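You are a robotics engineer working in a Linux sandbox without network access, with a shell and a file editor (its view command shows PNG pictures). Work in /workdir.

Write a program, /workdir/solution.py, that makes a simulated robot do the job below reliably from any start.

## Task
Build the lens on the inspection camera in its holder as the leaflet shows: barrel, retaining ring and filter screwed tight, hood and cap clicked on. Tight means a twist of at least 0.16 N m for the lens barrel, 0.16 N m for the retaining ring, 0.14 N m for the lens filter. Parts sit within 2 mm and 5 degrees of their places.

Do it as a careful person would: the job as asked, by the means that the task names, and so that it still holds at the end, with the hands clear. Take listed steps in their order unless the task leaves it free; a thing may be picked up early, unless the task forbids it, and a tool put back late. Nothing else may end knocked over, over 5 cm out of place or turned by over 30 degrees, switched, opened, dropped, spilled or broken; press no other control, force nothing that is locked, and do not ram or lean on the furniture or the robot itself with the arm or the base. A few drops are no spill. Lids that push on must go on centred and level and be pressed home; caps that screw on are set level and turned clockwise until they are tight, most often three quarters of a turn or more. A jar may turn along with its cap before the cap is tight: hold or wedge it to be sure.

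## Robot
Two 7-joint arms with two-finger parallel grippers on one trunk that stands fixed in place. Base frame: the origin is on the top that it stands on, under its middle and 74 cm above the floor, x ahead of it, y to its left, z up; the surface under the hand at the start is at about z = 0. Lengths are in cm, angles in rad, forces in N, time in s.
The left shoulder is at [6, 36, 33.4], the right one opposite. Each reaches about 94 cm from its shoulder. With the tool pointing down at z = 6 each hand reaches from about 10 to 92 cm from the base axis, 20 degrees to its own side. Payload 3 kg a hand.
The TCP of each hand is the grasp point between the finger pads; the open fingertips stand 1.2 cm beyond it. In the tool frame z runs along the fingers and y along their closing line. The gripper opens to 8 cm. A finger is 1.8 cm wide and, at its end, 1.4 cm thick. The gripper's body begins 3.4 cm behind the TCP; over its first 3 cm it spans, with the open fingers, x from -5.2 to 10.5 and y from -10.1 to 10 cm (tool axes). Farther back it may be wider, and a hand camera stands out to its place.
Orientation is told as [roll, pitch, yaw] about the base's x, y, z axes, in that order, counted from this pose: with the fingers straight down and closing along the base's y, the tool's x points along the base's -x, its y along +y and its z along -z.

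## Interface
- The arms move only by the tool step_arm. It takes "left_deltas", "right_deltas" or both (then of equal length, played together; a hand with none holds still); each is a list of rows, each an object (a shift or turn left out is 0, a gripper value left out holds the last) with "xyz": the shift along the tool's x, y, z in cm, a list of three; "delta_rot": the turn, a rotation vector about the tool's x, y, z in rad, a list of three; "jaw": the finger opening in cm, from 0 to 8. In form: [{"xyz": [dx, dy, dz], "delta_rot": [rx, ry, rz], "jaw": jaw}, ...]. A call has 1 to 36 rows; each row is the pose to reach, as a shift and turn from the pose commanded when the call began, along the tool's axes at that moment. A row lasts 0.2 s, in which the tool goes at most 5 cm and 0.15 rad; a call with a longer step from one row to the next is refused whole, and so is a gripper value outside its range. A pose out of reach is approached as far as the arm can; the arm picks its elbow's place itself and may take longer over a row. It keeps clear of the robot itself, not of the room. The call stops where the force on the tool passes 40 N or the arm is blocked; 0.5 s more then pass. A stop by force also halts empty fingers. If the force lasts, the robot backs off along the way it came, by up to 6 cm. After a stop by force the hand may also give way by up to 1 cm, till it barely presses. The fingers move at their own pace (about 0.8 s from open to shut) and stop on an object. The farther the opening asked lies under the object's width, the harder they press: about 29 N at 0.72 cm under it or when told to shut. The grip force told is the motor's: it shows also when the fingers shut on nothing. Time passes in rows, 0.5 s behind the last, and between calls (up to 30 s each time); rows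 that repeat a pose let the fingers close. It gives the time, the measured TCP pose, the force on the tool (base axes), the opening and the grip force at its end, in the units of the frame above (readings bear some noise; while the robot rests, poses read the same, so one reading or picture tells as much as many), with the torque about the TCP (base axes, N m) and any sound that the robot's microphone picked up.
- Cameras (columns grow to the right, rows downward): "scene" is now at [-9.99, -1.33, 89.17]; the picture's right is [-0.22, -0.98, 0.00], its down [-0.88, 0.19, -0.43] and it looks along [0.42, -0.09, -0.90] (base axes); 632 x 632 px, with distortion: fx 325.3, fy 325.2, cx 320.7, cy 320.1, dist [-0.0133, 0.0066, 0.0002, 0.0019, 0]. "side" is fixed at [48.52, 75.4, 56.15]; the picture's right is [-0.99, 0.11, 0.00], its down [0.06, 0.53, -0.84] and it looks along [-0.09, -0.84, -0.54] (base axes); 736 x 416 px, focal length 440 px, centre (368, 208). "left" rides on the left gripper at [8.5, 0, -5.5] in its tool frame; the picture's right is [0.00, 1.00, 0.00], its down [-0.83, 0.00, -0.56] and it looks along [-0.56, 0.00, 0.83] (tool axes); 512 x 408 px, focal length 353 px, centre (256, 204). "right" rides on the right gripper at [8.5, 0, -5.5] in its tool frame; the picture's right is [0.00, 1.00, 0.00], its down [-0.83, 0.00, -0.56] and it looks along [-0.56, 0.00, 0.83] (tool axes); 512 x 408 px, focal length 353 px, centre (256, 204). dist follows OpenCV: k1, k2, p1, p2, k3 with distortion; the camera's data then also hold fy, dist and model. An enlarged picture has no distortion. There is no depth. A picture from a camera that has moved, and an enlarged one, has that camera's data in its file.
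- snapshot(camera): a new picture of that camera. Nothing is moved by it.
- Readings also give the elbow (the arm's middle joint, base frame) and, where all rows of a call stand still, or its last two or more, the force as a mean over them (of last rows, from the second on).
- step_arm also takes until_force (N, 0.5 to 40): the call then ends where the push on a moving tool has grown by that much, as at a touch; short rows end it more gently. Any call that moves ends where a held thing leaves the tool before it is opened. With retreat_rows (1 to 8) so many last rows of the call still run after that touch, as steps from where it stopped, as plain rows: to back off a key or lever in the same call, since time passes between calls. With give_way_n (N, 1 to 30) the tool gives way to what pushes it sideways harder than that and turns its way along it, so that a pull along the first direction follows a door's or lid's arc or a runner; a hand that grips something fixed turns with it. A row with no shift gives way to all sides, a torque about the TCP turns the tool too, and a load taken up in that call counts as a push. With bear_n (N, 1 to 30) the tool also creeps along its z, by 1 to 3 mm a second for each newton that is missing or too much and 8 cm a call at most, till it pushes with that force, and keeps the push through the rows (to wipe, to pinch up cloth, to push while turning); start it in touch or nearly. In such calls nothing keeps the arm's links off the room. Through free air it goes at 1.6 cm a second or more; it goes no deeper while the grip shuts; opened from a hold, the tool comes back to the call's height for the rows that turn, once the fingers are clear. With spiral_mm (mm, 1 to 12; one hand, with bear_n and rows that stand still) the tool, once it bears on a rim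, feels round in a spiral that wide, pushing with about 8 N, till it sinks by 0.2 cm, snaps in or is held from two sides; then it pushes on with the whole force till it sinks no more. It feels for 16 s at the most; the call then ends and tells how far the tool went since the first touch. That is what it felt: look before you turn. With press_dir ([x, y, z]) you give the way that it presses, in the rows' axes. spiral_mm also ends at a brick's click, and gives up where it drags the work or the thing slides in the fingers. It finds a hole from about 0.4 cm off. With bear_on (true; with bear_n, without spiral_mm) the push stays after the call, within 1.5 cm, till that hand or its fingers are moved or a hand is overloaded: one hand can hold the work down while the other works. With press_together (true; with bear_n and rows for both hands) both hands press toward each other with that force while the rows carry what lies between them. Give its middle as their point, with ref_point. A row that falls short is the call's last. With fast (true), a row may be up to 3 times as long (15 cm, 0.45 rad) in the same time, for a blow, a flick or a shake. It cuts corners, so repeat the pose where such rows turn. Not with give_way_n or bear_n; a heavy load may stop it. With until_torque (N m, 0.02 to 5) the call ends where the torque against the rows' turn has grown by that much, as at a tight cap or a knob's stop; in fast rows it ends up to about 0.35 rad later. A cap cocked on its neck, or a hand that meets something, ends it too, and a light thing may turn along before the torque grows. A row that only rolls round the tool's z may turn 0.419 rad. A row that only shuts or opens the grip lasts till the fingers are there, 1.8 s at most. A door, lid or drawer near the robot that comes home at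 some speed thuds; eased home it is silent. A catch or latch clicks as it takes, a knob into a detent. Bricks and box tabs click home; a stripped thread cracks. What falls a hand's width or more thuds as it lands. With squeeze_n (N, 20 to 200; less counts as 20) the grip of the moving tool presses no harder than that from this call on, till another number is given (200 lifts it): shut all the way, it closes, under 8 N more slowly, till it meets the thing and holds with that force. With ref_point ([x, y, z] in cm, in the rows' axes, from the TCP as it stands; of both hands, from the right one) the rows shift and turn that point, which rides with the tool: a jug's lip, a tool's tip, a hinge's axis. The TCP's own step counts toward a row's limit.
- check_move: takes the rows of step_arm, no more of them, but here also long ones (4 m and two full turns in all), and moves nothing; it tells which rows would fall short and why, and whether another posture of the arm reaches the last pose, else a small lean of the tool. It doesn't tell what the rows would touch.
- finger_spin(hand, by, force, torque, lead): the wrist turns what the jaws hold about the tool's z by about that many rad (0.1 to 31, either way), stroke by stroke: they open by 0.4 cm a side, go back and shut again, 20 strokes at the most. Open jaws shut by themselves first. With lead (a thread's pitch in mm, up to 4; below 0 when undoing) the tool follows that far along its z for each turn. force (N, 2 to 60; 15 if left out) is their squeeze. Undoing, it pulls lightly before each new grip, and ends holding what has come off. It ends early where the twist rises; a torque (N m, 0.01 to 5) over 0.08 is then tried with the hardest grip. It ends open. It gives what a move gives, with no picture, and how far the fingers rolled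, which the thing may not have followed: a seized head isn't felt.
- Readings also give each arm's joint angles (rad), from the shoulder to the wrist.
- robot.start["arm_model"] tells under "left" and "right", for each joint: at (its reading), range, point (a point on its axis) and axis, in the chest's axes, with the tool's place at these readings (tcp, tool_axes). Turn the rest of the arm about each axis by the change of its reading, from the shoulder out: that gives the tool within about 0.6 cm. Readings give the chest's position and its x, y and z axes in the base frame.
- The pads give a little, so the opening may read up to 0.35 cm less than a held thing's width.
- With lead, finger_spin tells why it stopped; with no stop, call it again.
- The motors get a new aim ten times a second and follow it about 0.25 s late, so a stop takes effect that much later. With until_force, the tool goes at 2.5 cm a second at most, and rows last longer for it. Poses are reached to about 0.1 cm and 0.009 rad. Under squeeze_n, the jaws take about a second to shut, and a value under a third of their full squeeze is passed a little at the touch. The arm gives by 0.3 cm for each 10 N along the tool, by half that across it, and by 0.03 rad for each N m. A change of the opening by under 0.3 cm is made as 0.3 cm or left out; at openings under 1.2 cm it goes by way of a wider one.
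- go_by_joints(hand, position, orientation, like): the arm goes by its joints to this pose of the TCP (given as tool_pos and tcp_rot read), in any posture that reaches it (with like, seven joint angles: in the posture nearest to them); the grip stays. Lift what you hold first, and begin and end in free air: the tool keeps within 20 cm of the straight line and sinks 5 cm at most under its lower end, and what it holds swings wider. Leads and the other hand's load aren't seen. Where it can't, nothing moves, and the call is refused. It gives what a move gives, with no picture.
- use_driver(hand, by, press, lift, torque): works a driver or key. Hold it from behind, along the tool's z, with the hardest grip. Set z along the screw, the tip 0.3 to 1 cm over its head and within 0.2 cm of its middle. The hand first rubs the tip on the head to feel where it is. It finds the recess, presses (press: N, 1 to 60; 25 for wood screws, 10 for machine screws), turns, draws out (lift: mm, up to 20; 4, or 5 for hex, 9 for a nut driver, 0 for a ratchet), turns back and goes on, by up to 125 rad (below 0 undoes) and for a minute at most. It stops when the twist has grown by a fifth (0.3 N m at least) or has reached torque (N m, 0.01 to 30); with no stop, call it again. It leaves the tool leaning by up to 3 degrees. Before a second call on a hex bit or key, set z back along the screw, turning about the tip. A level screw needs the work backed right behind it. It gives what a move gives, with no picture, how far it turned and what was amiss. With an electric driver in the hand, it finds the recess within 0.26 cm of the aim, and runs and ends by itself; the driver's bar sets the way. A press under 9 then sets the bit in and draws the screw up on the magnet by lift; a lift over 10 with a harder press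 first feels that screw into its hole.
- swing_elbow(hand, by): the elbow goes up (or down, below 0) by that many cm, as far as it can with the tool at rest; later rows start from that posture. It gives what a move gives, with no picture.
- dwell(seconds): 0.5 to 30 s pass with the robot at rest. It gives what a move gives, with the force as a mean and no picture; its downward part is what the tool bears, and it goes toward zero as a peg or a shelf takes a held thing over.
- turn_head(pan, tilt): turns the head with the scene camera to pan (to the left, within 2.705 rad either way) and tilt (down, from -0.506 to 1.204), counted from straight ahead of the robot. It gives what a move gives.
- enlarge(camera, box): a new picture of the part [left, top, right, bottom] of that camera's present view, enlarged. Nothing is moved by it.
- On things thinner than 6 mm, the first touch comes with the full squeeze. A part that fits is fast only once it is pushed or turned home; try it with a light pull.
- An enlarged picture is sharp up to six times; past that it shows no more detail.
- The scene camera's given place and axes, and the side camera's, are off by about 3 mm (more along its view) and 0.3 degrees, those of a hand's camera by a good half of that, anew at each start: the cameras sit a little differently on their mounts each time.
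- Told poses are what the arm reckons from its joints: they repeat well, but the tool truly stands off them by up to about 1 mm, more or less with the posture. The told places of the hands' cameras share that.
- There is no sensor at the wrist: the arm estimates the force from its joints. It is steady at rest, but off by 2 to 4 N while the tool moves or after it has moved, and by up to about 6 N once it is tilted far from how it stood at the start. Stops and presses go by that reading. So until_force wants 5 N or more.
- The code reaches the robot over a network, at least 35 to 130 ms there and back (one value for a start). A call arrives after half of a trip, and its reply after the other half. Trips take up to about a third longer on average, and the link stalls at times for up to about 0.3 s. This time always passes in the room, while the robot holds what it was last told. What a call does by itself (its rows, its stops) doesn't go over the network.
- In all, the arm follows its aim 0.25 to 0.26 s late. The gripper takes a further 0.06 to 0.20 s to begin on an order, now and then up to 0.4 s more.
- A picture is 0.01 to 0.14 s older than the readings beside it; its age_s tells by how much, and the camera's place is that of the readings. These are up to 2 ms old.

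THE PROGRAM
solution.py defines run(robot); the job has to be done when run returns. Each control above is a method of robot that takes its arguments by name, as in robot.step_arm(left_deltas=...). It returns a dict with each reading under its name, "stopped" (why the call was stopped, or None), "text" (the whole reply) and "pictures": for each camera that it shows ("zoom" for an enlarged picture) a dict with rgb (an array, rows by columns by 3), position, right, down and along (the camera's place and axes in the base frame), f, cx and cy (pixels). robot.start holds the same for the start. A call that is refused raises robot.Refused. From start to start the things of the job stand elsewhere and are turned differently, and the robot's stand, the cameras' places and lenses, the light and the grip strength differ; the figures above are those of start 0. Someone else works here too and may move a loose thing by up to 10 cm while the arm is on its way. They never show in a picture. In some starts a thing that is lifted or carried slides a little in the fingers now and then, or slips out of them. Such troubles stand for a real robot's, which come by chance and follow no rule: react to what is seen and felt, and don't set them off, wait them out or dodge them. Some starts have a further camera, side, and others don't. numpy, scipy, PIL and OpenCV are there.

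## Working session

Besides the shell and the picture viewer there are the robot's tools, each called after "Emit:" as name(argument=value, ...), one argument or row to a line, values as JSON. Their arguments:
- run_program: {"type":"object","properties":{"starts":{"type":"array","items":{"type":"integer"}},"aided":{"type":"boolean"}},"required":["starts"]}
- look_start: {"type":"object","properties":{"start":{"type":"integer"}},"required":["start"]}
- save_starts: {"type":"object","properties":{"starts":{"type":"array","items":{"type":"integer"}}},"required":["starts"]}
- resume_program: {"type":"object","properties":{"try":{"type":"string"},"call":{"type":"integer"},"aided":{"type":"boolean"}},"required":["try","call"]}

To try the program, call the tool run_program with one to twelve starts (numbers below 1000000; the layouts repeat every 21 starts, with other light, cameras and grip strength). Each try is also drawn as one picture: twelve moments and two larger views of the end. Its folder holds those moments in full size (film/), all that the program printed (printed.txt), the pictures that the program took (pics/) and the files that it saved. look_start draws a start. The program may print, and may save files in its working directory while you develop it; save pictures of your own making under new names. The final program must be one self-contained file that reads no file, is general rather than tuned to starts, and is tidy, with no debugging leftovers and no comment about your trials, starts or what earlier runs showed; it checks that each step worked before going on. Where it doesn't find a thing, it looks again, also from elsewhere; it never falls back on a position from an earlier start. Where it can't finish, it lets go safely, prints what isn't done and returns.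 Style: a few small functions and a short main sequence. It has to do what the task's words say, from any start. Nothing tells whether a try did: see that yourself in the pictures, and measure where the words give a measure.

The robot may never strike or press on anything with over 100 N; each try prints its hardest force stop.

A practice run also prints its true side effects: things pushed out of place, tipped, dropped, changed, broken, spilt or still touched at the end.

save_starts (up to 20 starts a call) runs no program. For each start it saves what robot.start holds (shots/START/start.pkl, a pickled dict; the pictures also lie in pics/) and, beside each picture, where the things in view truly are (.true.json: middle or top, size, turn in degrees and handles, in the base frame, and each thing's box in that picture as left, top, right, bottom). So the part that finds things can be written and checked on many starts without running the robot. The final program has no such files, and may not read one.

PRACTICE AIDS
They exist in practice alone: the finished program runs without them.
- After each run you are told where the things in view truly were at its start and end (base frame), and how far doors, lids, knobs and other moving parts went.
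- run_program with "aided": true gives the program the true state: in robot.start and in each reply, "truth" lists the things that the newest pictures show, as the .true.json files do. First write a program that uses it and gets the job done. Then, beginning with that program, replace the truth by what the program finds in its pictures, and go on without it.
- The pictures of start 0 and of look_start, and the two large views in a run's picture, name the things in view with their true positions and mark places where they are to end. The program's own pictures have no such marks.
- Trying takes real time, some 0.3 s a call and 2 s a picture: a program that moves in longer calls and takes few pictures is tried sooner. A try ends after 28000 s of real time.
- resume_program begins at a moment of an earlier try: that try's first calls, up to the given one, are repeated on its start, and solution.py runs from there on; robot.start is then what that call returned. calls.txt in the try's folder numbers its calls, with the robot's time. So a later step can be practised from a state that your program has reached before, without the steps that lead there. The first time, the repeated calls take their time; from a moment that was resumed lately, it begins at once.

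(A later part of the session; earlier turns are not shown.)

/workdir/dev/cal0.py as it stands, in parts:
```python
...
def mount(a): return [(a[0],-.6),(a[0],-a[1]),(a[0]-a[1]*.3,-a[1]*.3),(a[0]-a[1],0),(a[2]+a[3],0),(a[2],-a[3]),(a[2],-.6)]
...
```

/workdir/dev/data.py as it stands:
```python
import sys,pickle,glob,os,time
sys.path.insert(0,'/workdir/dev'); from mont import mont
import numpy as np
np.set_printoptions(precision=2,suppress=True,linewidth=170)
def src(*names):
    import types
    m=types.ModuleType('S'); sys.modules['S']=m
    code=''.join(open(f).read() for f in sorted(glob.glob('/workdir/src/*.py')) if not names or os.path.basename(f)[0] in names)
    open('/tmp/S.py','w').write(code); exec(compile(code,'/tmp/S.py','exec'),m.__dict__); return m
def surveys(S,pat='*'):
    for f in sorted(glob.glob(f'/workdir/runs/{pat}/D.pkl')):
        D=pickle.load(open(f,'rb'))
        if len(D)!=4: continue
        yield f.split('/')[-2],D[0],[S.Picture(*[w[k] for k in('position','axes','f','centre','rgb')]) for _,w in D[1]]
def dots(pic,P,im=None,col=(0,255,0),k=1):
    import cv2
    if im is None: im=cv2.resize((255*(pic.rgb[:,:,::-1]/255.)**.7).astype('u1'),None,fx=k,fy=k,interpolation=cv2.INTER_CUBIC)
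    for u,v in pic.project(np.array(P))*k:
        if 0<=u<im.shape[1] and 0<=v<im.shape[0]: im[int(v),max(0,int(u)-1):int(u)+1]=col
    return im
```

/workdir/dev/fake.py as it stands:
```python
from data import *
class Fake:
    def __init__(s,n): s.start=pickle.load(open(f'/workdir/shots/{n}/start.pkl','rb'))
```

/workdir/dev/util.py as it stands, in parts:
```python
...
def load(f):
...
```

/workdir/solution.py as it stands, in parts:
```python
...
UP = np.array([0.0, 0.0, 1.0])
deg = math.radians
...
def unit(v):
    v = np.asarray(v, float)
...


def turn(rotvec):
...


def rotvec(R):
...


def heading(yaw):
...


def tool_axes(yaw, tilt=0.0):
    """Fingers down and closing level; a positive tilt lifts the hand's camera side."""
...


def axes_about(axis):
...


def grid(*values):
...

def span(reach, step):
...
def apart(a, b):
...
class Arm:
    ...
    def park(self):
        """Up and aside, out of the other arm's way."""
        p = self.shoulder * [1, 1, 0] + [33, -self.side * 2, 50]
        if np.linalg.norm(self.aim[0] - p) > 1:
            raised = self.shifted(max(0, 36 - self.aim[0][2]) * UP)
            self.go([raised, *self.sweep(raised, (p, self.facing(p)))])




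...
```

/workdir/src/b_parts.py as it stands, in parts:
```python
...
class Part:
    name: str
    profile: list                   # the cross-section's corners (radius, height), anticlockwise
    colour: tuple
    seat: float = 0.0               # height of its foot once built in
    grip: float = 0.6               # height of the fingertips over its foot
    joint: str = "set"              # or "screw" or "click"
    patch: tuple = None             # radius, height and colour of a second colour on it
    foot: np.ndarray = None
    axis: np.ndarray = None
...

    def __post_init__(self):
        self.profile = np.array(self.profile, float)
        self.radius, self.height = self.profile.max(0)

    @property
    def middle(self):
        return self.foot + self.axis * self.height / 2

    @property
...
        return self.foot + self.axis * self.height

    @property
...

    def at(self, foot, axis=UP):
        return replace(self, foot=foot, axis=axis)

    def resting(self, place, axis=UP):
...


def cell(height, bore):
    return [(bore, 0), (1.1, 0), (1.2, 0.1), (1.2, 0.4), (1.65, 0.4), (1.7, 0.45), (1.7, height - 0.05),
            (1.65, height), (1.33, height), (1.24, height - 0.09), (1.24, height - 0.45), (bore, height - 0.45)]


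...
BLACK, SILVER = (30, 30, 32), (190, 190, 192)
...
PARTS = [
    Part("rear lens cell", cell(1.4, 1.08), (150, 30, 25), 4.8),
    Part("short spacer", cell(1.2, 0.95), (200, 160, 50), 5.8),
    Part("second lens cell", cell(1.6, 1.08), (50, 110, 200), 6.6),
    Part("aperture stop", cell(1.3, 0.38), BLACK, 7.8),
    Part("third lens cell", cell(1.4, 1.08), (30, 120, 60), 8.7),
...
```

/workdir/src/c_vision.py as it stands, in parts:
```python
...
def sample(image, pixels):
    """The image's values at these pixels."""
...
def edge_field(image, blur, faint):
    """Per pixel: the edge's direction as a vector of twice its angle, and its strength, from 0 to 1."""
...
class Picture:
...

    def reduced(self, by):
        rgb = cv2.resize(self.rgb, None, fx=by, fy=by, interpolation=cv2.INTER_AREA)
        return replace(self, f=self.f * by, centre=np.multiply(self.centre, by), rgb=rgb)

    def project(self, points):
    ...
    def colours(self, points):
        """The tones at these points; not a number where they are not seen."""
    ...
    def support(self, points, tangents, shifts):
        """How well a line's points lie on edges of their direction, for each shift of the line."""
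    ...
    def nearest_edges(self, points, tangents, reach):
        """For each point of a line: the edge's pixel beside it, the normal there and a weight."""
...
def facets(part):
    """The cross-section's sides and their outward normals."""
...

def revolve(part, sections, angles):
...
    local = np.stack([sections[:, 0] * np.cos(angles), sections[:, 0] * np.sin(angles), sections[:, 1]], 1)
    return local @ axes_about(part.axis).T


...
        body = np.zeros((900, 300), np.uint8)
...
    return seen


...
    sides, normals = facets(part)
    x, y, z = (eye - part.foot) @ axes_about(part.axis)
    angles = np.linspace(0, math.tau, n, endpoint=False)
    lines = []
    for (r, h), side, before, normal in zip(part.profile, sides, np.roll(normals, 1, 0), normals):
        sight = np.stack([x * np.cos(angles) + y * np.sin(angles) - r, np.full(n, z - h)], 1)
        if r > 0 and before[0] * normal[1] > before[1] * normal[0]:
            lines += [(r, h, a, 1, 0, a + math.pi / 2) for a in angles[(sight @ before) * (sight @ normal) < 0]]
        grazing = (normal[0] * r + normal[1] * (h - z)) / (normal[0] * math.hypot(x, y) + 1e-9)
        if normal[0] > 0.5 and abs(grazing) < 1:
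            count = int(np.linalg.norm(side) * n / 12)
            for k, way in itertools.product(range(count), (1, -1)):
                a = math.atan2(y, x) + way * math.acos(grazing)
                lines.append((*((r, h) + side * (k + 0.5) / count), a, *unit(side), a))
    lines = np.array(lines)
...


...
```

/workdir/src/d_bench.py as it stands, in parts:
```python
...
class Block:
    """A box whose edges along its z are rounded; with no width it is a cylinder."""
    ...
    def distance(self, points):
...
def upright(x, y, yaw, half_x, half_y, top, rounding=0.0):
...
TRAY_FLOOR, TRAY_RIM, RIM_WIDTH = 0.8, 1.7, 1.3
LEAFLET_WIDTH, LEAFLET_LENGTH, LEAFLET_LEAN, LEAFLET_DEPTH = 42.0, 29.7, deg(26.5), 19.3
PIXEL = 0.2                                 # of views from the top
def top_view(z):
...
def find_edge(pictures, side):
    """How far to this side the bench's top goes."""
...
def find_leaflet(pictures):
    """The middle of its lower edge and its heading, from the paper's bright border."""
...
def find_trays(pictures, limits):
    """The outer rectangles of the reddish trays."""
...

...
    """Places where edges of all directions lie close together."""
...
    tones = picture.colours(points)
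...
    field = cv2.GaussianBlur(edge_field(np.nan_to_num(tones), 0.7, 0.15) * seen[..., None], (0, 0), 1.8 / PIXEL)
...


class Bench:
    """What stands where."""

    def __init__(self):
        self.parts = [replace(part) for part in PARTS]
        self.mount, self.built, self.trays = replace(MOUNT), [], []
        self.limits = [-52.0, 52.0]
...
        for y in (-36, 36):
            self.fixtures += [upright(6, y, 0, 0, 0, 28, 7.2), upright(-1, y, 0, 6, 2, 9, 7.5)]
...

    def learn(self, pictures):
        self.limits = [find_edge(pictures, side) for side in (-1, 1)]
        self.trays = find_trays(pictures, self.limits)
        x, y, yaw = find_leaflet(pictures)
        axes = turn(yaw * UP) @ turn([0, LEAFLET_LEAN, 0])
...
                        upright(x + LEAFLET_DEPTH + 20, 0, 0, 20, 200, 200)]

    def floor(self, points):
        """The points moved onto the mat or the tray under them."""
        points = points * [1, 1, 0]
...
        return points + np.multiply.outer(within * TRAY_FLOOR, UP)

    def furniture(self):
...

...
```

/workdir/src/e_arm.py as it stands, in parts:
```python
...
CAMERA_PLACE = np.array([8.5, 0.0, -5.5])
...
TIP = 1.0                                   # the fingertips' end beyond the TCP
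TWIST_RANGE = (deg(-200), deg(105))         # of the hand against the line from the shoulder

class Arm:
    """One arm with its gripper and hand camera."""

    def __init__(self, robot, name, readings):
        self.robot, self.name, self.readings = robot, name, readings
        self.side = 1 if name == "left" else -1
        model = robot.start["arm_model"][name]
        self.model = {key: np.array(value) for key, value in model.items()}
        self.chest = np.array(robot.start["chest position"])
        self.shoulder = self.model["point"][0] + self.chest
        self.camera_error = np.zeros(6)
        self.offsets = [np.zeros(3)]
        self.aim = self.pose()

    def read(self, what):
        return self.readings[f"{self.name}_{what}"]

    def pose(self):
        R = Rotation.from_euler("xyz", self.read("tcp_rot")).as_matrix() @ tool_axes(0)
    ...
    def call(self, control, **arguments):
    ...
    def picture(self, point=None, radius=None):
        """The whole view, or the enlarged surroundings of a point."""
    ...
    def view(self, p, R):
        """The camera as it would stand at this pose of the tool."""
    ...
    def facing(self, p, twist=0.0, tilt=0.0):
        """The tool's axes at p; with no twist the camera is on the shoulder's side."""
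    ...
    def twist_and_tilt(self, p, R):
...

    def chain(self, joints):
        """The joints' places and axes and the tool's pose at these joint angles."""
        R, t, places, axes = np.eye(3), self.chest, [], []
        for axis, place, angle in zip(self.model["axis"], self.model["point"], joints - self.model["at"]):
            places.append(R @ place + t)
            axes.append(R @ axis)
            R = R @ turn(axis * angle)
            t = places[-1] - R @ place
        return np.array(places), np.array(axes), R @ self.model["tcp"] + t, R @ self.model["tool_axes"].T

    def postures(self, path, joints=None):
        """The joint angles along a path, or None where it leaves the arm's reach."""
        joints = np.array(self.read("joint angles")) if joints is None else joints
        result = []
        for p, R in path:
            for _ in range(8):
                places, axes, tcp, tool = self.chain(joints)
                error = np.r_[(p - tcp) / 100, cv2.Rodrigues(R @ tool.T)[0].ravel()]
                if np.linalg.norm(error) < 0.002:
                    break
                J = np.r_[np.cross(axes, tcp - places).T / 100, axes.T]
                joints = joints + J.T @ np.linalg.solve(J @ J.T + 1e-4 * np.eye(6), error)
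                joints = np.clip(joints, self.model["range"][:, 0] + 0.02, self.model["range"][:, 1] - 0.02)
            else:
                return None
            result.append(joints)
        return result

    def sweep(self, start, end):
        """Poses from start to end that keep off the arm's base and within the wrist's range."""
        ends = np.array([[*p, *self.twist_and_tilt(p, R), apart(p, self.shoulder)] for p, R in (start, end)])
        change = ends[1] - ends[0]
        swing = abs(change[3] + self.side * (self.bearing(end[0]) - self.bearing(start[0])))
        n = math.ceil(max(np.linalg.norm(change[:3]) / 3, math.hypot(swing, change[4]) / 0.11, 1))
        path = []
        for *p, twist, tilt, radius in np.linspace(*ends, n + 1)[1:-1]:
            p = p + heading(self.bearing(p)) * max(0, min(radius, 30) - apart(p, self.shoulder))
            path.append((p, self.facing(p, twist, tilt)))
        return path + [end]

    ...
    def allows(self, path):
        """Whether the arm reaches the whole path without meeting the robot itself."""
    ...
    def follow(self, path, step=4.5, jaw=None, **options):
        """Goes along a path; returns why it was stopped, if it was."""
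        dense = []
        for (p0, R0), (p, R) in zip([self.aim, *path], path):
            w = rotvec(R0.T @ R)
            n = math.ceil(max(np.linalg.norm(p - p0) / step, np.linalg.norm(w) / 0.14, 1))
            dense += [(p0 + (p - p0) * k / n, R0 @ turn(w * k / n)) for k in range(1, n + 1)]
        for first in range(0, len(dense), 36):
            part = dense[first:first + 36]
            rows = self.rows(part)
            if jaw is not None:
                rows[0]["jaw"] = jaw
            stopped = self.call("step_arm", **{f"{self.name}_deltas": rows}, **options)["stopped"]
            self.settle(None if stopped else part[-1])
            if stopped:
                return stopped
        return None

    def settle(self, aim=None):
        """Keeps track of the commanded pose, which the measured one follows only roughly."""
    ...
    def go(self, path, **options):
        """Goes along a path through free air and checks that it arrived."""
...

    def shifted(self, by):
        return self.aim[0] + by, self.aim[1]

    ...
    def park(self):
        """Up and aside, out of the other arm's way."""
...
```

```bash
cd /workdir && python3 - <<'E'
s=open('src/b_parts.py').read()
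a=s.index('    foot: np.ndarray = None'); b=s.index('def cell(')
s=s[:a]+'''    foot: np.ndarray = None
    axis: np.ndarray = None
    among: tuple = ()               # other parts that may hide some of it

    def __post_init__(self):
        self.profile = np.array(self.profile, float)
        self.radius, self.height = self.profile.max(0)

    @property
    def middle(self):
        return self.foot + self.axis * self.height / 2

    @property
    def top(self):
        return self.foot + self.axis * self.height

    @property
    def depth(self):
        """How far under its middle its lowest point is."""
        r, z = self.profile.T
        return max(r * math.hypot(*self.axis[:2]) + (self.height / 2 - z) * self.axis[2])

    def at(self, foot, axis=UP):
        return replace(self, foot=foot, axis=axis)

    def resting(self, place, axis=UP):
        return self.at(place + self.at(place, axis).depth * UP - axis * self.height / 2, axis)


'''+s[b:]
a=s.index('MOUNT = '); b=s.index('PARTS = [')
s=s[:a]+'''MOUNT = Part("camera's mount", [(1.24, 0), (1.75, 0), (1.75, 0.54), (1.69, 0.6), (1.32, 0.6), (1.24, 0.52)],
             SILVER, 4.6, patch=(2.15, 0, (70, 85, 110)))
'''+s[b:]
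open('src/b_parts.py','w').write(s)

s=open('src/c_vision.py').read()
a=s.index('def revolve('); 
s=s[:a]+'''def revolve(part, sections, angles):
    """Vectors (radius, height) of the cross-section turned about the part's axis."""
    local = np.stack([sections[:, 0] * np.cos(angles), sections[:, 0] * np.sin(angles), sections[:, 1]], 1)
    return local @ axes_about(part.axis).T


def unhidden(part, points, eye):
    """Which points neither the part nor those around it hide."""
    rays = points[:, None] + unit(eye - points)[:, None] * np.linspace(0.2, 3, 50)[:, None] ** 2
    seen = np.ones(len(points), bool)
    for solid in (part, *part.among):
        body = np.zeros((900, 300), np.uint8)
        cv2.fillPoly(body, [np.round(solid.profile * 100).astype(np.int32) + [0, 5]], 1)
        x, y, z = np.moveaxis((rays - solid.foot) @ axes_about(solid.axis) * 100, -1, 0)
        cells = np.clip(z + 5.5, 0, 899).astype(int), np.minimum(np.hypot(x, y) + 0.5, 299).astype(int)
        seen &= ~cv2.erode(body, np.ones((3, 3)))[cells].any(1)
    return seen


def outline(part, eye, n):
    """Points and tangents of the part's contours as seen from there, n to a circle."""
    sides, normals = facets(part)
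    x, y, z = (eye - part.foot) @ axes_about(part.axis)
    angles = np.linspace(0, math.tau, n, endpoint=False)
    lines = []
    for (r, h), side, before, normal in zip(part.profile, sides, np.roll(normals, 1, 0), normals):
        sight = np.stack([x * np.cos(angles) + y * np.sin(angles) - r, np.full(n, z - h)], 1)
        if r > 0 and before[0] * normal[1] > before[1] * normal[0]:
            lines += [(r, h, a, 1, 0, a + math.pi / 2) for a in angles[(sight @ before) * (sight @ normal) < 0]]
        grazing = (normal[0] * r + normal[1] * (h - z)) / (normal[0] * math.hypot(x, y) + 1e-9)
        if normal[0] > 0.5 and abs(grazing) < 1:
            count = int(np.linalg.norm(side) * n / 12)
            for k, way in itertools.product(range(count), (1, -1)):
                a = math.atan2(y, x) + way * math.acos(grazing)
                lines.append((*((r, h) + side * (k + 0.5) / count), a, *unit(side), a))
    lines = np.array(lines)
    points, tangents = part.foot + revolve(part, lines[:, :2], lines[:, 2]), revolve(part, lines[:, 3:5], lines[:, 5])
    seen = unhidden(part, points, eye)
    return points[seen], tangents[seen]


def colour_match(part, picture):
    """How like the part's colours the picture is where the part would be, from 0 to 1."""
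    sides, normals = facets(part)
    skin = np.array([(*(corner + side * k), *normal) for corner, side, normal in zip(part.profile, sides, normals)
                     for k in np.linspace(0, 1, round(np.linalg.norm(side) / 0.2) + 2)[1:-1]])
    skin, angles = np.repeat(skin, 16, 0), np.tile(np.arange(16) * math.tau / 16, len(skin))
    upward = revolve(part, skin[:, 2:], angles)[:, 2] > 0.85
    areas = [(part.foot + revolve(part, skin[upward, :2], angles[upward]), part.colour)]
    if part.patch:
        areas.append((part.foot + revolve(part, np.tile(part.patch[:2], (16, 1)), angles[:16]), part.patch[2]))
    match = 1.0
    for points, colour in areas:
        points = points[unhidden(part, points, picture.position)]
        if len(points):
            miss = np.median(sample(picture.tones, picture.project(points)), 0) - np.log(np.add(colour, 25))
            match /= 1 + (miss.mean() / 0.7) ** 4 + (np.linalg.norm(miss - miss.mean()) / 0.35) ** 4
    return match


def search(part, picture, shifts):
    """The part at the best of these shifts, and how well its outline lies on edges there."""
    fit = picture.support(*outline(part, picture.position, 32), shifts)
    return part.at(part.foot + shifts[fit.argmax()], part.axis), fit.max()


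def refine(part, picture, rise=0.001, lean=0.001, reaches=(0.2, 0.1, 0.05)):
    """The part fitted to the picture's edges, free to rise and lean by about so much, and how well it fits."""
    slack = np.array([0.3, 0.3, rise, lean, lean, 0.1])
    scale = picture.scale(part.middle)
    blur = max(0.8, 0.02 * scale)
    for reach in reaches:
        points, tangents = outline(part, picture.position, 100)
        edges, normals, weights = picture.nearest_edges(points, tangents, max(reach * scale, 2))
        weights *= ((edges > 3) & (edges < np.array(picture.rgb.shape[1::-1]) - 3)).all(1)
        miss = ((picture.project(points) - edges) * normals).sum(1) / blur
        pull = np.stack([((picture.project(points + d) - picture.project(points)) * normals).sum(1)
                         for d in np.eye(3) * 0.001], 1) / (0.001 * blur)
        J = np.hstack([pull, np.cross(points - part.middle, pull)]) * slack
        step = np.zeros(6)
        for tolerance in np.geomspace(max(reach * scale / blur / 2, 1), 1, 6):
            weighted = J.T * weights / (1 + ((miss + J @ step) / tolerance) ** 2) ** 2 / 10
            step = -np.linalg.solve(weighted @ J + np.eye(6), weighted @ miss)
        axis = turn(step[3:] * slack[3:]) @ part.axis
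        part = part.at(part.middle + step[:3] * slack[:3] - axis * part.height / 2, axis)
    return part, np.mean(weights * np.exp(-(miss + J @ step) ** 2))


def recognise(guesses, picture, shifts, **freedom):
    """The best of these guesses at a part's pose fitted to the picture, and a score from 0 to 1."""
    coarse = picture.reduced(min(1, 13 / picture.scale(guesses[0].middle)))
    best = guesses[0], 0.0
    for guess, fit in sorted((search(guess, coarse, shifts) for guess in guesses), key=lambda found: -found[1])[:4]:
        if fit > 0.2 and colour_match(guess, picture) > 0.1:
            guess, fit = refine(guess, picture, **freedom)
            best = max(best, (guess, fit * colour_match(guess, picture)), key=lambda found: found[1])
    return best
'''
s=s.replace('''    def reduced(self, by):
        rgb = cv2.resize(self.rgb, None, fx=by, fy=by, interpolation=cv2.INTER_AREA)
        return replace(self, f=self.f * by, centre=np.multiply(self.centre, by), rgb=rgb)
''','''    def reduced(self, by):
        rgb = cv2.resize(self.rgb, None, fx=by, fy=by, interpolation=cv2.INTER_AREA)
        return replace(self, f=self.f * by, centre=np.multiply(self.centre, by), rgb=rgb)
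''')
open('src/c_vision.py','w').write(s)

s=open('src/d_bench.py').read()
a=s.index('def find_spots(')
s=s[:a]+'''def find_spots(picture):
    """Places where edges of all directions lie close together."""
    points = top_view(1.5)
    tones = picture.colours(points)
    seen = cv2.erode(np.isfinite(tones[..., 0]).astype(np.uint8), np.ones((7, 7)))
    field = cv2.GaussianBlur(edge_field(np.nan_to_num(tones), 0.7, 0.15) * seen[..., None], (0, 0), 1.8 / PIXEL)
    busy = field[..., 2] - np.hypot(field[..., 0], field[..., 1])
    peaks = (busy == maximum_filter(busy, 15)) & (busy > 0.06) & (cv2.erode(seen, np.ones((29, 29))) > 0)
    return points[peaks][np.argsort(-busy[peaks])]


class Bench:
    """What stands where."""

    def __init__(self):
        self.parts = [replace(part) for part in PARTS]
        self.mount, self.built, self.trays = replace(MOUNT), [], []
        self.limits = [-52.0, 52.0]
        self.fixtures = [upright(-3, 0, 0, 0, 0, 14, 6.5), upright(-8, 0, 0, 3, 0, 90, 3)]
        for y in (-36, 36):
            self.fixtures += [upright(6, y, 0, 0, 0, 28, 7.2), upright(-1, y, 0, 6, 2, 9, 7.5)]
        self.leaflet = [upright(90, 0, 0, 48, 200, 27)]

    def learn(self, pictures):
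        self.limits = [find_edge(pictures, side) for side in (-1, 1)]
        self.trays = find_trays(pictures, self.limits)
        x, y, yaw = find_leaflet(pictures)
        axes = turn(yaw * UP) @ turn([0, LEAFLET_LEAN, 0])
        self.leaflet = [Block([x, y, 0] + axes[:, 0] * 6.5, axes, (7, LEAFLET_WIDTH / 2 + 0.5, LEAFLET_LENGTH + 0.5)),
                        upright(x + LEAFLET_DEPTH + 20, 0, 0, 20, 200, 200)]

    def floor(self, points):
        """The points moved onto the mat or the tray under them."""
        points = points * [1, 1, 0]
        within = sum((tray.distance(points) < -RIM_WIDTH / 2 for tray in self.trays), 0 * points[..., 0])
        return points + np.multiply.outer(within * TRAY_FLOOR, UP)

    def furniture(self):
        walls = [upright(0, y + np.sign(y) * 20, 0, 200, 20, 200) for y in self.limits]
        return self.fixtures + self.leaflet + walls

    def obstacles(self, but=()):
        blocks = self.furniture()
        for tray, way in itertools.product(self.trays, (1, -1)):
            for along in np.eye(3)[:2]:
                middle = tray.middle + tray.axes @ (way * along * tray.half - way * along * RIM_WIDTH / 2)
                blocks.append(Block(middle, tray.axes, np.where(along, RIM_WIDTH / 2, tray.half)))
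        if self.mount.foot is not None:
            blocks += [upright(*self.mount.foot[:2], 0, 0, 0, top, r) for r, top in ((6.3, 0.8), (4.7, 2.3), (3.6, 5.2))]
        return blocks + [Block(part.middle, axes_about(part.axis), (0, 0, part.height / 2), part.radius)
                         for part in self.parts if part.foot is not None and part not in but]

    def clearance(self, balls, but=()):
        """How far balls (x, y, z, radius) stay from everything, as the least over their last axis."""
        points, radii = balls[..., :3], balls[..., 3]
        free = np.min([block.distance(points) for block in self.obstacles(but)], 0)
        return (np.where(points[..., 2] - radii < self.floor(points)[..., 2] + 0.12, -1, free) - radii).min(-1)

    def guess(self, part, spot, picture, tumbled):
        """The part as it best fits the picture around this spot, and how well it does."""
        lying = [heading(yaw) for yaw in np.arange(36) * deg(10)]
        axes = [UP] + (lying if tumbled or part.height > 2 * part.radius else []) + ([-UP] if tumbled else [])
        reach = span(max(part.radius, part.height / 2) + 0.5, 0.15)
        shifts = self.floor(spot + grid(reach, reach, [0])) - spot * [1, 1, 0]
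        ground = spot * [1, 1, 0] + UP * (part.seat if part is self.mount else 0)
        return recognise([part.resting(ground, axis) for axis in axes], picture, shifts, lean=0.001)
'''
open('src/d_bench.py','w').write(s)
E
cat > dev/e3.py <<'E'


def run(robot):
    import pickle
    readings=dict(robot.start); arms=[Arm(robot,n,readings) for n in('left','right')]
    for a in arms: a.park()
    T={t['name']:t for t in robot.start['truth']}
    W=[];Z=[];b=Bench();done=[]
    for rnd in range(2):
      for a in arms:
        for x,y,yaw,t in((33,24,80,0),(27,34,0,0),(29,34,0,20),(29,34,0,42),(29,11,0,42),(29,11,0,20),(27,11,0,0)):
            R=tool_axes(a.side*deg(yaw),deg(t)); p=np.array([x,a.side*y,38.])-R@CAMERA_PLACE
            a.go(a.sweep(a.aim,(p,R)),jaw=8)
            pic=a.picture()
            if rnd==0: W.append((a.name,dict(vars(pic)))); continue
            for s in find_spots(pic):
                if min(f.distance(s) for f in b.furniture())>1 and all(apart(s,d)>2 for d in done):
                    done.append(s); Z.append((a.name,s,dict(vars(a.picture(s,7.5)))))
        a.park()
      if rnd==0: b.learn([Picture(**w) for _,w in W])
    pickle.dump((T,W,Z,None),open('D.pkl','wb')); print(len(Z))
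E
sed -i 's/+ \[33, -self.side \* 2, 50\]/+ [40, -self.side * 4, 37]/' src/e_arm.py
cat > dev/t2.py <<'E'
from fake import *
S=src()
for n in range(21):
    r=Fake(n); a=S.Arm(r,'right',dict(r.start)); lo=[]
    P=a.shoulder*[1,1,0]+[40,4,37]; goals=[a.shifted(max(0,36-a.aim[0][2])*S.UP),(P,a.facing(P))]
    for k in range(3):
      for x,y,yaw,t in((33,24,80,0),(27,34,0,0),(29,34,0,20),(29,34,0,42),(29,11,0,42),(29,11,0,20),(27,11,0,0)):
        R=S.tool_axes(a.side*S.deg(yaw),S.deg(t)); goals.append((np.array([x,a.side*y,38.])-R@S.CAMERA_PLACE,R))
      goals.append((P,a.facing(P)))
    q=None; at=a.aim
    for g in goals:
        Q=a.postures(a.sweep(at,g),q); q=Q[-1]; at=g
        lo.append(min((a.chain(j)[0][3]-5.5*a.chain(j)[1][3])[1]-6 for j in Q))
    if n in(1,2,5,13): print(n,np.round(lo).astype(int),q)
E
python3 dev/t2.py; cat src/*.py dev/e3.py > solution.py
```

```text
1 [-47 -48 -47 -49 -49 -49 -48 -45 -47 -49 -49 -52 -51 -50 -49 -46 -48 -51 -50 -54 -53 -52 -50 -47 -49 -52] [ 0.37 -0.49 -0.24  2.45 -0.12  1.17  0.1 ]
2 [-41 -52 -52 -56 -55 -53 -51 -48 -51 -54 -54 -58 -57 -55 -52 -48 -52 -55 -55 -60 -59 -57 -53 -49 -53 -57] [ 0.68 -0.55 -0.51  2.45 -0.28  1.2   0.24]
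5 [-45 -51 -51 -55 -54 -53 -50 -47 -50 -53 -53 -57 -56 -54 -51 -48 -51 -54 -54 -59 -58 -56 -53 -49 -52 -56] [ 0.63 -0.54 -0.46  2.45 -0.25  1.2   0.22]
13 [-34 -52 -51 -55 -55 -53 -51 -47 -50 -53 -53 -57 -57 -55 -52 -48 -51 -55 -55 -59 -59 -56 -53 -49 -53 -56] [ 0.64 -0.54 -0.48  2.45 -0.26  1.2   0.22]
```

```bash
cd /workdir && python3 - <<'E'
s=open('src/e_arm.py').read()
s=s.replace('''

class Arm:''','''PALM = 3.4                                  # the gripper's body behind it


def hand_balls(jaw):
    """Points of the hand in the tool's frame, each with the room that it needs."""
    fingers = [(x, way * (jaw / 2 + y * thick), z, 0) for x in (-0.9, 0, 0.9) for y in (0, 0.5, 1) for way in (1, -1)
               for z, thick in ((TIP, 1.4), (0, 1.45), (-1, 1.8), (-2.2, 2.4))]
    body = [(x, y, z, 0.5) for y in np.linspace(-10.3, 10.3, 11) for x, z in ((-2.2, -PALM), (2.2, -PALM), (-3, -8), (3, -8))]
    boxes = grid([-5.3, 7.5, 11], [-1.7, 1.7], [-9.3, -4.8], [0.6])
    return np.array([*fingers, *body, *boxes, (5, 0, -7, 2.2), (0, 7, -13, 3.5), (0, -7, -13, 3.5)])


def placed(balls, p, R):
    return np.column_stack([p + balls[:, :3] @ R.T, balls[:, 3]])


def line(start, end, step=3.0):
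    """Poses after start up to end, on a straight line."""
    (p0, R0), (p, R) = start, end
    w = rotvec(R0.T @ R)
    n = math.ceil(max(np.linalg.norm(p - p0) / step, np.linalg.norm(w) / 0.14, 1))
    return [(p0 + (p - p0) * k / n, R0 @ turn(w * k / n)) for k in range(1, n + 1)]


def raised(pose, by):
    return pose[0] + by * UP, pose[1]


class Arm:''',1)
s=s.replace('''        self.aim = self.pose()

    def read''','''        self.aim = self.pose()
        self.load = None                    # what it holds, posed in the tool's frame
        p = self.shoulder * [1, 1, 0] + [43, -self.side * 3, 37]
        self.home = p, self.facing(p)

    def read''',1)
a=s.index('    def postures('); b=s.index('    def sweep(')
s=s[:a]+'''    def postures(self, path, joints=None, elbow_up=False):
        """The joint angles along a path, or None where it leaves the arm's reach."""
        free = np.arange(7) != 2 if elbow_up else np.ones(7)
        joints = free * (self.read("joint angles") if joints is None else joints)
        result = []
        for p, R in path:
            for _ in range(8):
                places, axes, tcp, tool = self.chain(joints)
                error = np.r_[(p - tcp) / 100, cv2.Rodrigues(R @ tool.T)[0].ravel()]
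                if np.linalg.norm(error) < 0.002:
                    break
                J = np.r_[np.cross(axes, tcp - places).T / 100, axes.T] * free
                joints = joints + J.T @ np.linalg.solve(J @ J.T + 1e-4 * np.eye(6), error)
                joints = np.clip(joints, self.model["range"][:, 0] + 0.02, self.model["range"][:, 1] - 0.02)
            else:
                return None
            result.append(joints)
        return result

    def link_balls(self, joints):
        """Balls that hold the arm from its elbow to the hand."""
        places, axes, tcp, R = self.chain(joints)
        elbow, wrist, forearm, inward = places[3], places[4], -self.side * axes[4], -self.side * axes[5]
        return np.array([(*middle, radius) for middle, radius in (
            (elbow + 5.5 * axes[3], 6), (elbow - 5.5 * axes[3], 6), (wrist - 34 * forearm, 6), (wrist - 25 * forearm, 6),
            (wrist - 14 * forearm + 7 * inward, 5), (wrist + 7.5 * inward, 6), (wrist, 5.7),
            (tcp - 13 * R[:, 2], 5), (tcp - 19 * R[:, 2], 5.5), (tcp - 25 * R[:, 2], 5.5))])

'''+s[b:]
a=s.index('        dense = []'); b=s.index('        for first in range')
s=s[:a]+'''        dense = [pose for start, end in zip([self.aim, *path], path) for pose in line(start, end, step)]
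'''+s[b:]
a=s.index('    def shifted(')
s=s[:a]+'''    def rise(self, by, **options):
        self.go([raised(self.aim, by)], step=2, **options)

    def grip(self, jaw, **options):
        self.follow([self.aim], jaw=jaw, **options)

    def raise_elbow(self):
        """Brings the elbow, which drifts aside over many moves, back to the top."""
        posture = self.postures([self.aim], elbow_up=True)
        if posture and 0.08 < abs(posture[0] - self.read("joint angles")).max() < 0.9:
            self.call("go_by_joints", hand=self.name, position=list(self.read("tool_pos")),
                      orientation=list(self.read("tcp_rot")), like=list(posture[0]))
            self.settle()

    # -- the load

    def hold(self, part):
        """Notes where the part sits in the hand."""
        p, R = self.pose()
        self.load = part.at(R.T @ (part.foot - p), R.T @ part.axis)

    def carried(self):
        p, R = self.pose()
        return self.load.at(p + R @ self.load.foot, R @ self.load.axis)

    def bringing(self, foot, R):
        """The tool's pose with these axes that brings the load's foot there."""
        return foot - R @ self.load.foot, R

    def righted(self, R, axis=UP):
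        """The axes nearest to R that give the load this axis."""
        return Rotation.align_vectors([axis], [R @ self.load.axis])[0].as_matrix() @ R
'''
open('src/e_arm.py','w').write(s)
E
cat > src/f_plan.py <<'E'


# ---------------------------------------------------------------- planning

def part_balls(part):
    rims = np.repeat([[part.radius, z] for z in (0, part.height / 2, part.height)], 8, 0)
    return np.column_stack([part.foot + revolve(part, rims, np.arange(24) * math.tau / 8), np.zeros(24)])


def standing(part):
    return part.axis[2] > 0.9


def grasp(part, yaw, tilt):
    """The tool's pose on the part; of a lying part, yaw counts from its axis."""
    reach = TIP * math.cos(tilt) + 0.9 * abs(math.sin(tilt))
    if abs(part.axis[2]) < 0.7:
        along = max(part.height / 2, part.height - 2)
        return part.foot + along * part.axis, tool_axes(yaw + math.atan2(part.axis[1], part.axis[0]), tilt)
    under_palm = part.height - (PALM - 0.6 - part.radius * abs(math.sin(tilt))) / math.cos(tilt)
    height = max(reach + (min(part.grip, 0.3) if tilt else part.grip), under_palm)
    return part.middle + (height - part.height / 2) * UP, tool_axes(yaw, tilt)


def looking(pose):
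    """The pose from which the hand's camera has this grasp's place in the middle of its view."""
    return raised((pose[0] - 6 * pose[1][:, 2], pose[1]), 1.5)


class Planner:
    """Finds grasps, places and paths at which the whole arm is clear of the bench and the other arm."""

    def __init__(self, bench, arms):
        self.bench, self.resting = bench, {}
        for arm, other in (arms, arms[::-1]):
            joints = other.postures(other.sweep(other.aim, other.home), elbow_up=True)[-1]
            hand = np.array([(0, 0, -1, 5.5), (0, 7, -6, 5), (0, -7, -6, 5), (8, 0, -7, 4.5), (-3, 0, -7, 4)])
            self.resting[arm] = np.r_[other.link_balls(joints), placed(hand, *other.home)]

    def hand_room(self, arm, poses, jaw, but=()):
        balls = np.r_[hand_balls(jaw), part_balls(arm.load)] if arm.load else hand_balls(jaw)
        return self.bench.clearance(np.array([placed(balls, *pose) for pose in poses]), but)

    def link_room(self, arm, postures):
        balls, other = np.array([arm.link_balls(joints) for joints in postures]), self.resting[arm]
        between = np.linalg.norm(balls[:, :, None, :3] - other[:, :3], axis=-1) - balls[:, :, None, 3] - other[:, 3]
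        return np.minimum(self.bench.clearance(balls), between.min((1, 2)) - 2)

    def route(self, arm, goal, jaw, then=()):
        """The lowest clear path to the goal from which the arm also reaches the poses after it, or None."""
        lowest = min(arm.aim[0][2], goal[0][2])
        for height in [lowest] + [h for h in (10, 15, 21, 28, 36) if h > lowest + 2]:
            up, over = (raised(pose, max(0, height - pose[0][2])) for pose in (arm.aim, goal))
            path = [arm.aim, *line(arm.aim, up), up, *arm.sweep(up, over), over, *line(over, goal)]
            room = self.hand_room(arm, path, jaw)
            if room[-1] < 0:
                return None
            if room.min() < min(1.5, room[0], room[-1]) - 0.1:
                continue
            postures = arm.postures(path + list(then))
            if postures is None:
                return None
            room = self.link_room(arm, postures)
            if room.min() > min(0, room[0] - 0.3) and room[-1] > 0:
                return path if arm.allows(path + list(then)) else None
        return None

    def picks(self, arms, part, last_used):
        """Ways to take the part, the best first, as (arm, yaw, tilt, jaw)."""
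        if abs(part.axis[2]) > 0.7:
            ways = [(yaw, tilt, tilt and 3 + tilt / 20) for yaw in range(0, 360, 10) for tilt in (0, 15, 30, 40, 50)]
        else:
            ways = [(0, 45, 0), (0, 52, 0.5)] + [(yaw, tilt, 3 + tilt / 20) for yaw in (0, 180) for tilt in (0, 15, 30, 40, 50)]
        choices = []
        for spare in (1.4, 0.7):
            jaw = 2 * part.radius + spare
            poses = [grasp(part, deg(yaw), deg(tilt)) for yaw, tilt, _ in ways]
            rooms = np.min([self.hand_room(arms[0], [raised(pose, by) for pose in poses], jaw, [part])
                            for by in (0, 2.5, 5)], 0)
            for arm, ((yaw, tilt, cost), pose, room) in itertools.product(arms, zip(ways, poses, rooms)):
                twist = arm.twist_and_tilt(*pose)[0]
                if room > 0.1 and TWIST_RANGE[0] < twist < TWIST_RANGE[1] and arm.may_reach(*pose):
                    cost += 2.5 * max(0, 0.9 - room) - spare + abs(twist) / 5 + apart(pose[0], arm.shoulder) / 40
                    choices.append((cost + 0.2 * (arm is not last_used), (arm, deg(yaw), deg(tilt), jaw)))
        return [choice for _, choice in sorted(choices, key=lambda choice: choice[0])]

    def places(self, arm, part):
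        """Free places on the bench at which this arm can take the part from above, the nearest first."""
        places = self.bench.floor(grid(np.arange(10, 60, 2.0), np.arange(-56, 57, 2.0), [0]))
        room = np.min([block.distance(places + 0.5 * UP) for block in self.bench.obstacles()], 0) - part.radius
        space = np.min([block.distance(places + 6 * UP) for block in self.bench.furniture()], 0)
        reach = np.linalg.norm((places - arm.shoulder)[:, :2], axis=1)
        good = (room > 2.3) & (space > 8) & (30 < reach) & (reach < 62)
        good &= np.linalg.norm((places - self.bench.mount.foot)[:, :2], axis=1) > 14
        cost = np.linalg.norm(places - arm.aim[0], axis=1) / 10 - np.minimum(room, 4.5)
        return places[good][np.argsort(cost[good])]
E
python3 - <<'E'
s=open('/workdir/src/e_arm.py').read()
s=s.replace('''    def chain(self''','''    def may_reach(self, p, R):
        """A quick test, from where the wrist would be."""
        flange = p - 21 * R[:, 2]
        return 23 < apart(flange, self.shoulder) and np.linalg.norm(flange - self.shoulder) < 80

    def chain(self''',1)
open('/workdir/src/e_arm.py','w').write(s)
E
cat > src/g_job.py <<'E'


# ---------------------------------------------------------------- the job

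VIEWPOINTS = ((27, 11, 0, 0), (29, 11, 0, 20), (29, 11, 0, 42), (29, 34, 0, 42), (29, 34, 0, 20), (27, 34, 0, 0),
              (33, 24, 80, 0))              # of each hand's camera: x, y to its own side, yaw, tilt


class Job:
    def __init__(self, robot):
        readings = dict(robot.start)
        self.arms = [Arm(robot, name, readings) for name in ("left", "right")]
        self.bench = Bench()
        self.planner = Planner(self.bench, self.arms)
        self.active = None

    # -- getting about

    def park(self, arm):
        if np.linalg.norm(arm.aim[0] - arm.home[0]) > 1:
            up = raised(arm.aim, max(0, 35 - arm.aim[0][2]))
            arm.go(self.planner.route(arm, arm.home, 8) or [up, up, *arm.sweep(up, arm.home)])
            arm.raise_elbow()

    def use(self, arm):
        """Only one arm works at a time; the other waits aside."""
        self.park(self.arms[arm is self.arms[0]])
        self.active = arm

    def travel(self, arm, goal, jaw=None):
        """Goes there if there is a clear way."""
        self.use(arm)
        path = self.planner.route(arm, goal, jaw or arm.read("finger_gap"))
        if path:
            arm.go(path, jaw=jaw)
        return bool(path)

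    # -- finding things

    def tour(self, arms):
        """Yields the hand cameras' pictures from all over the bench."""
        for arm in arms:
            for x, y, yaw, tilt in VIEWPOINTS:
                R = tool_axes(arm.side * deg(yaw), deg(tilt))
                if self.travel(arm, ([x, arm.side * y, 38] - R @ CAMERA_PLACE, R), 8):
                    arm.raise_elbow()
                    yield arm, arm.picture()
                else: log("no way to viewpoint", arm.name, x, y, yaw, tilt)  #dev
E
cat > dev/devhead.py <<'E'


import pickle, time
np.set_printoptions(precision=2, suppress=True, linewidth=200)
def log(*a): print(*[round(float(v), 2) if isinstance(v, (float, np.floating)) else v for v in a], flush=True)
def plain(p): return {k: getattr(p, k) for k in ('position', 'axes', 'f', 'centre', 'rgb')}
E
cat > dev/e3.py <<'E'


def run(robot):
    job=Job(robot); b=job.bench
    for a in job.arms: job.park(a)
    T={t['name']:t for t in robot.start['truth']}
    Z=[];done=[]
    W=[(a.name,p) for a,p in job.tour(job.arms)]
    b.learn([p for _,p in W])
    for a,pic in job.tour(job.arms[::-1]):
        for s in find_spots(pic):
            if min(f.distance(s) for f in b.furniture())>1 and all(apart(s,d)>2 for d in done):
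                done.append(s); Z.append((a.name,s,plain(a.picture(s,7.5))))
    for a in job.arms: job.park(a); log(a.read('joint angles'))
    pickle.dump((T,[(n,plain(p)) for n,p in W],Z,None),open('D.pkl','wb')); print(len(Z))
E
cat > dev/t2.py <<'E'
from fake import *
S=src()
for n in range(21):
    r=Fake(n); j=S.Job(r)
    for a in j.arms:
        a.allows=lambda p:True
        up = S.raised(a.aim, max(0, 35 - a.aim[0][2])); path=[up,*a.sweep(up,a.home)]
        print(n,a.name[0],bool(j.planner.route(a,a.home,8)),'%.1f'%j.planner.link_room(a,a.postures(path)).min(),end='; ')
E
python3 dev/t2.py; cat src/*.py dev/devhead.py dev/e3.py > solution.py
```

```text
0 l True 3.8; 0 r True 5.1; 1 l True 4.4; 1 r True 4.5; 2 l True -1.0; 2 r True 0.9; 3 l True 4.5; 3 r True 2.6; 4 l True 3.9; 4 r True 2.7; 5 l True 4.5; 5 r True 1.6; 6 l True 1.9; 6 r True 3.0; 7 l True 4.2; 7 r True 3.8; 8 l True 2.6; 8 r True 4.4; 9 l True 4.2; 9 r True 3.7; 10 l True 4.5; 10 r True 3.8; 11 l True 4.9; 11 r True 3.0; 12 l True -5.7; 12 r True 1.7; 13 l True -6.1; 13 r True 1.4; 14 l True 3.2; 14 r True 4.2; 15 l True 4.3; 15 r True 4.5; 16 l True 3.3; 16 r True 4.3; 17 l True 4.5; 17 r True 3.8; 18 l True 3.9; 18 r True 4.1; 19 l True 4.0; 19 r True 2.8; 20 l True 4.5; 20 r True 2.7; 
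```

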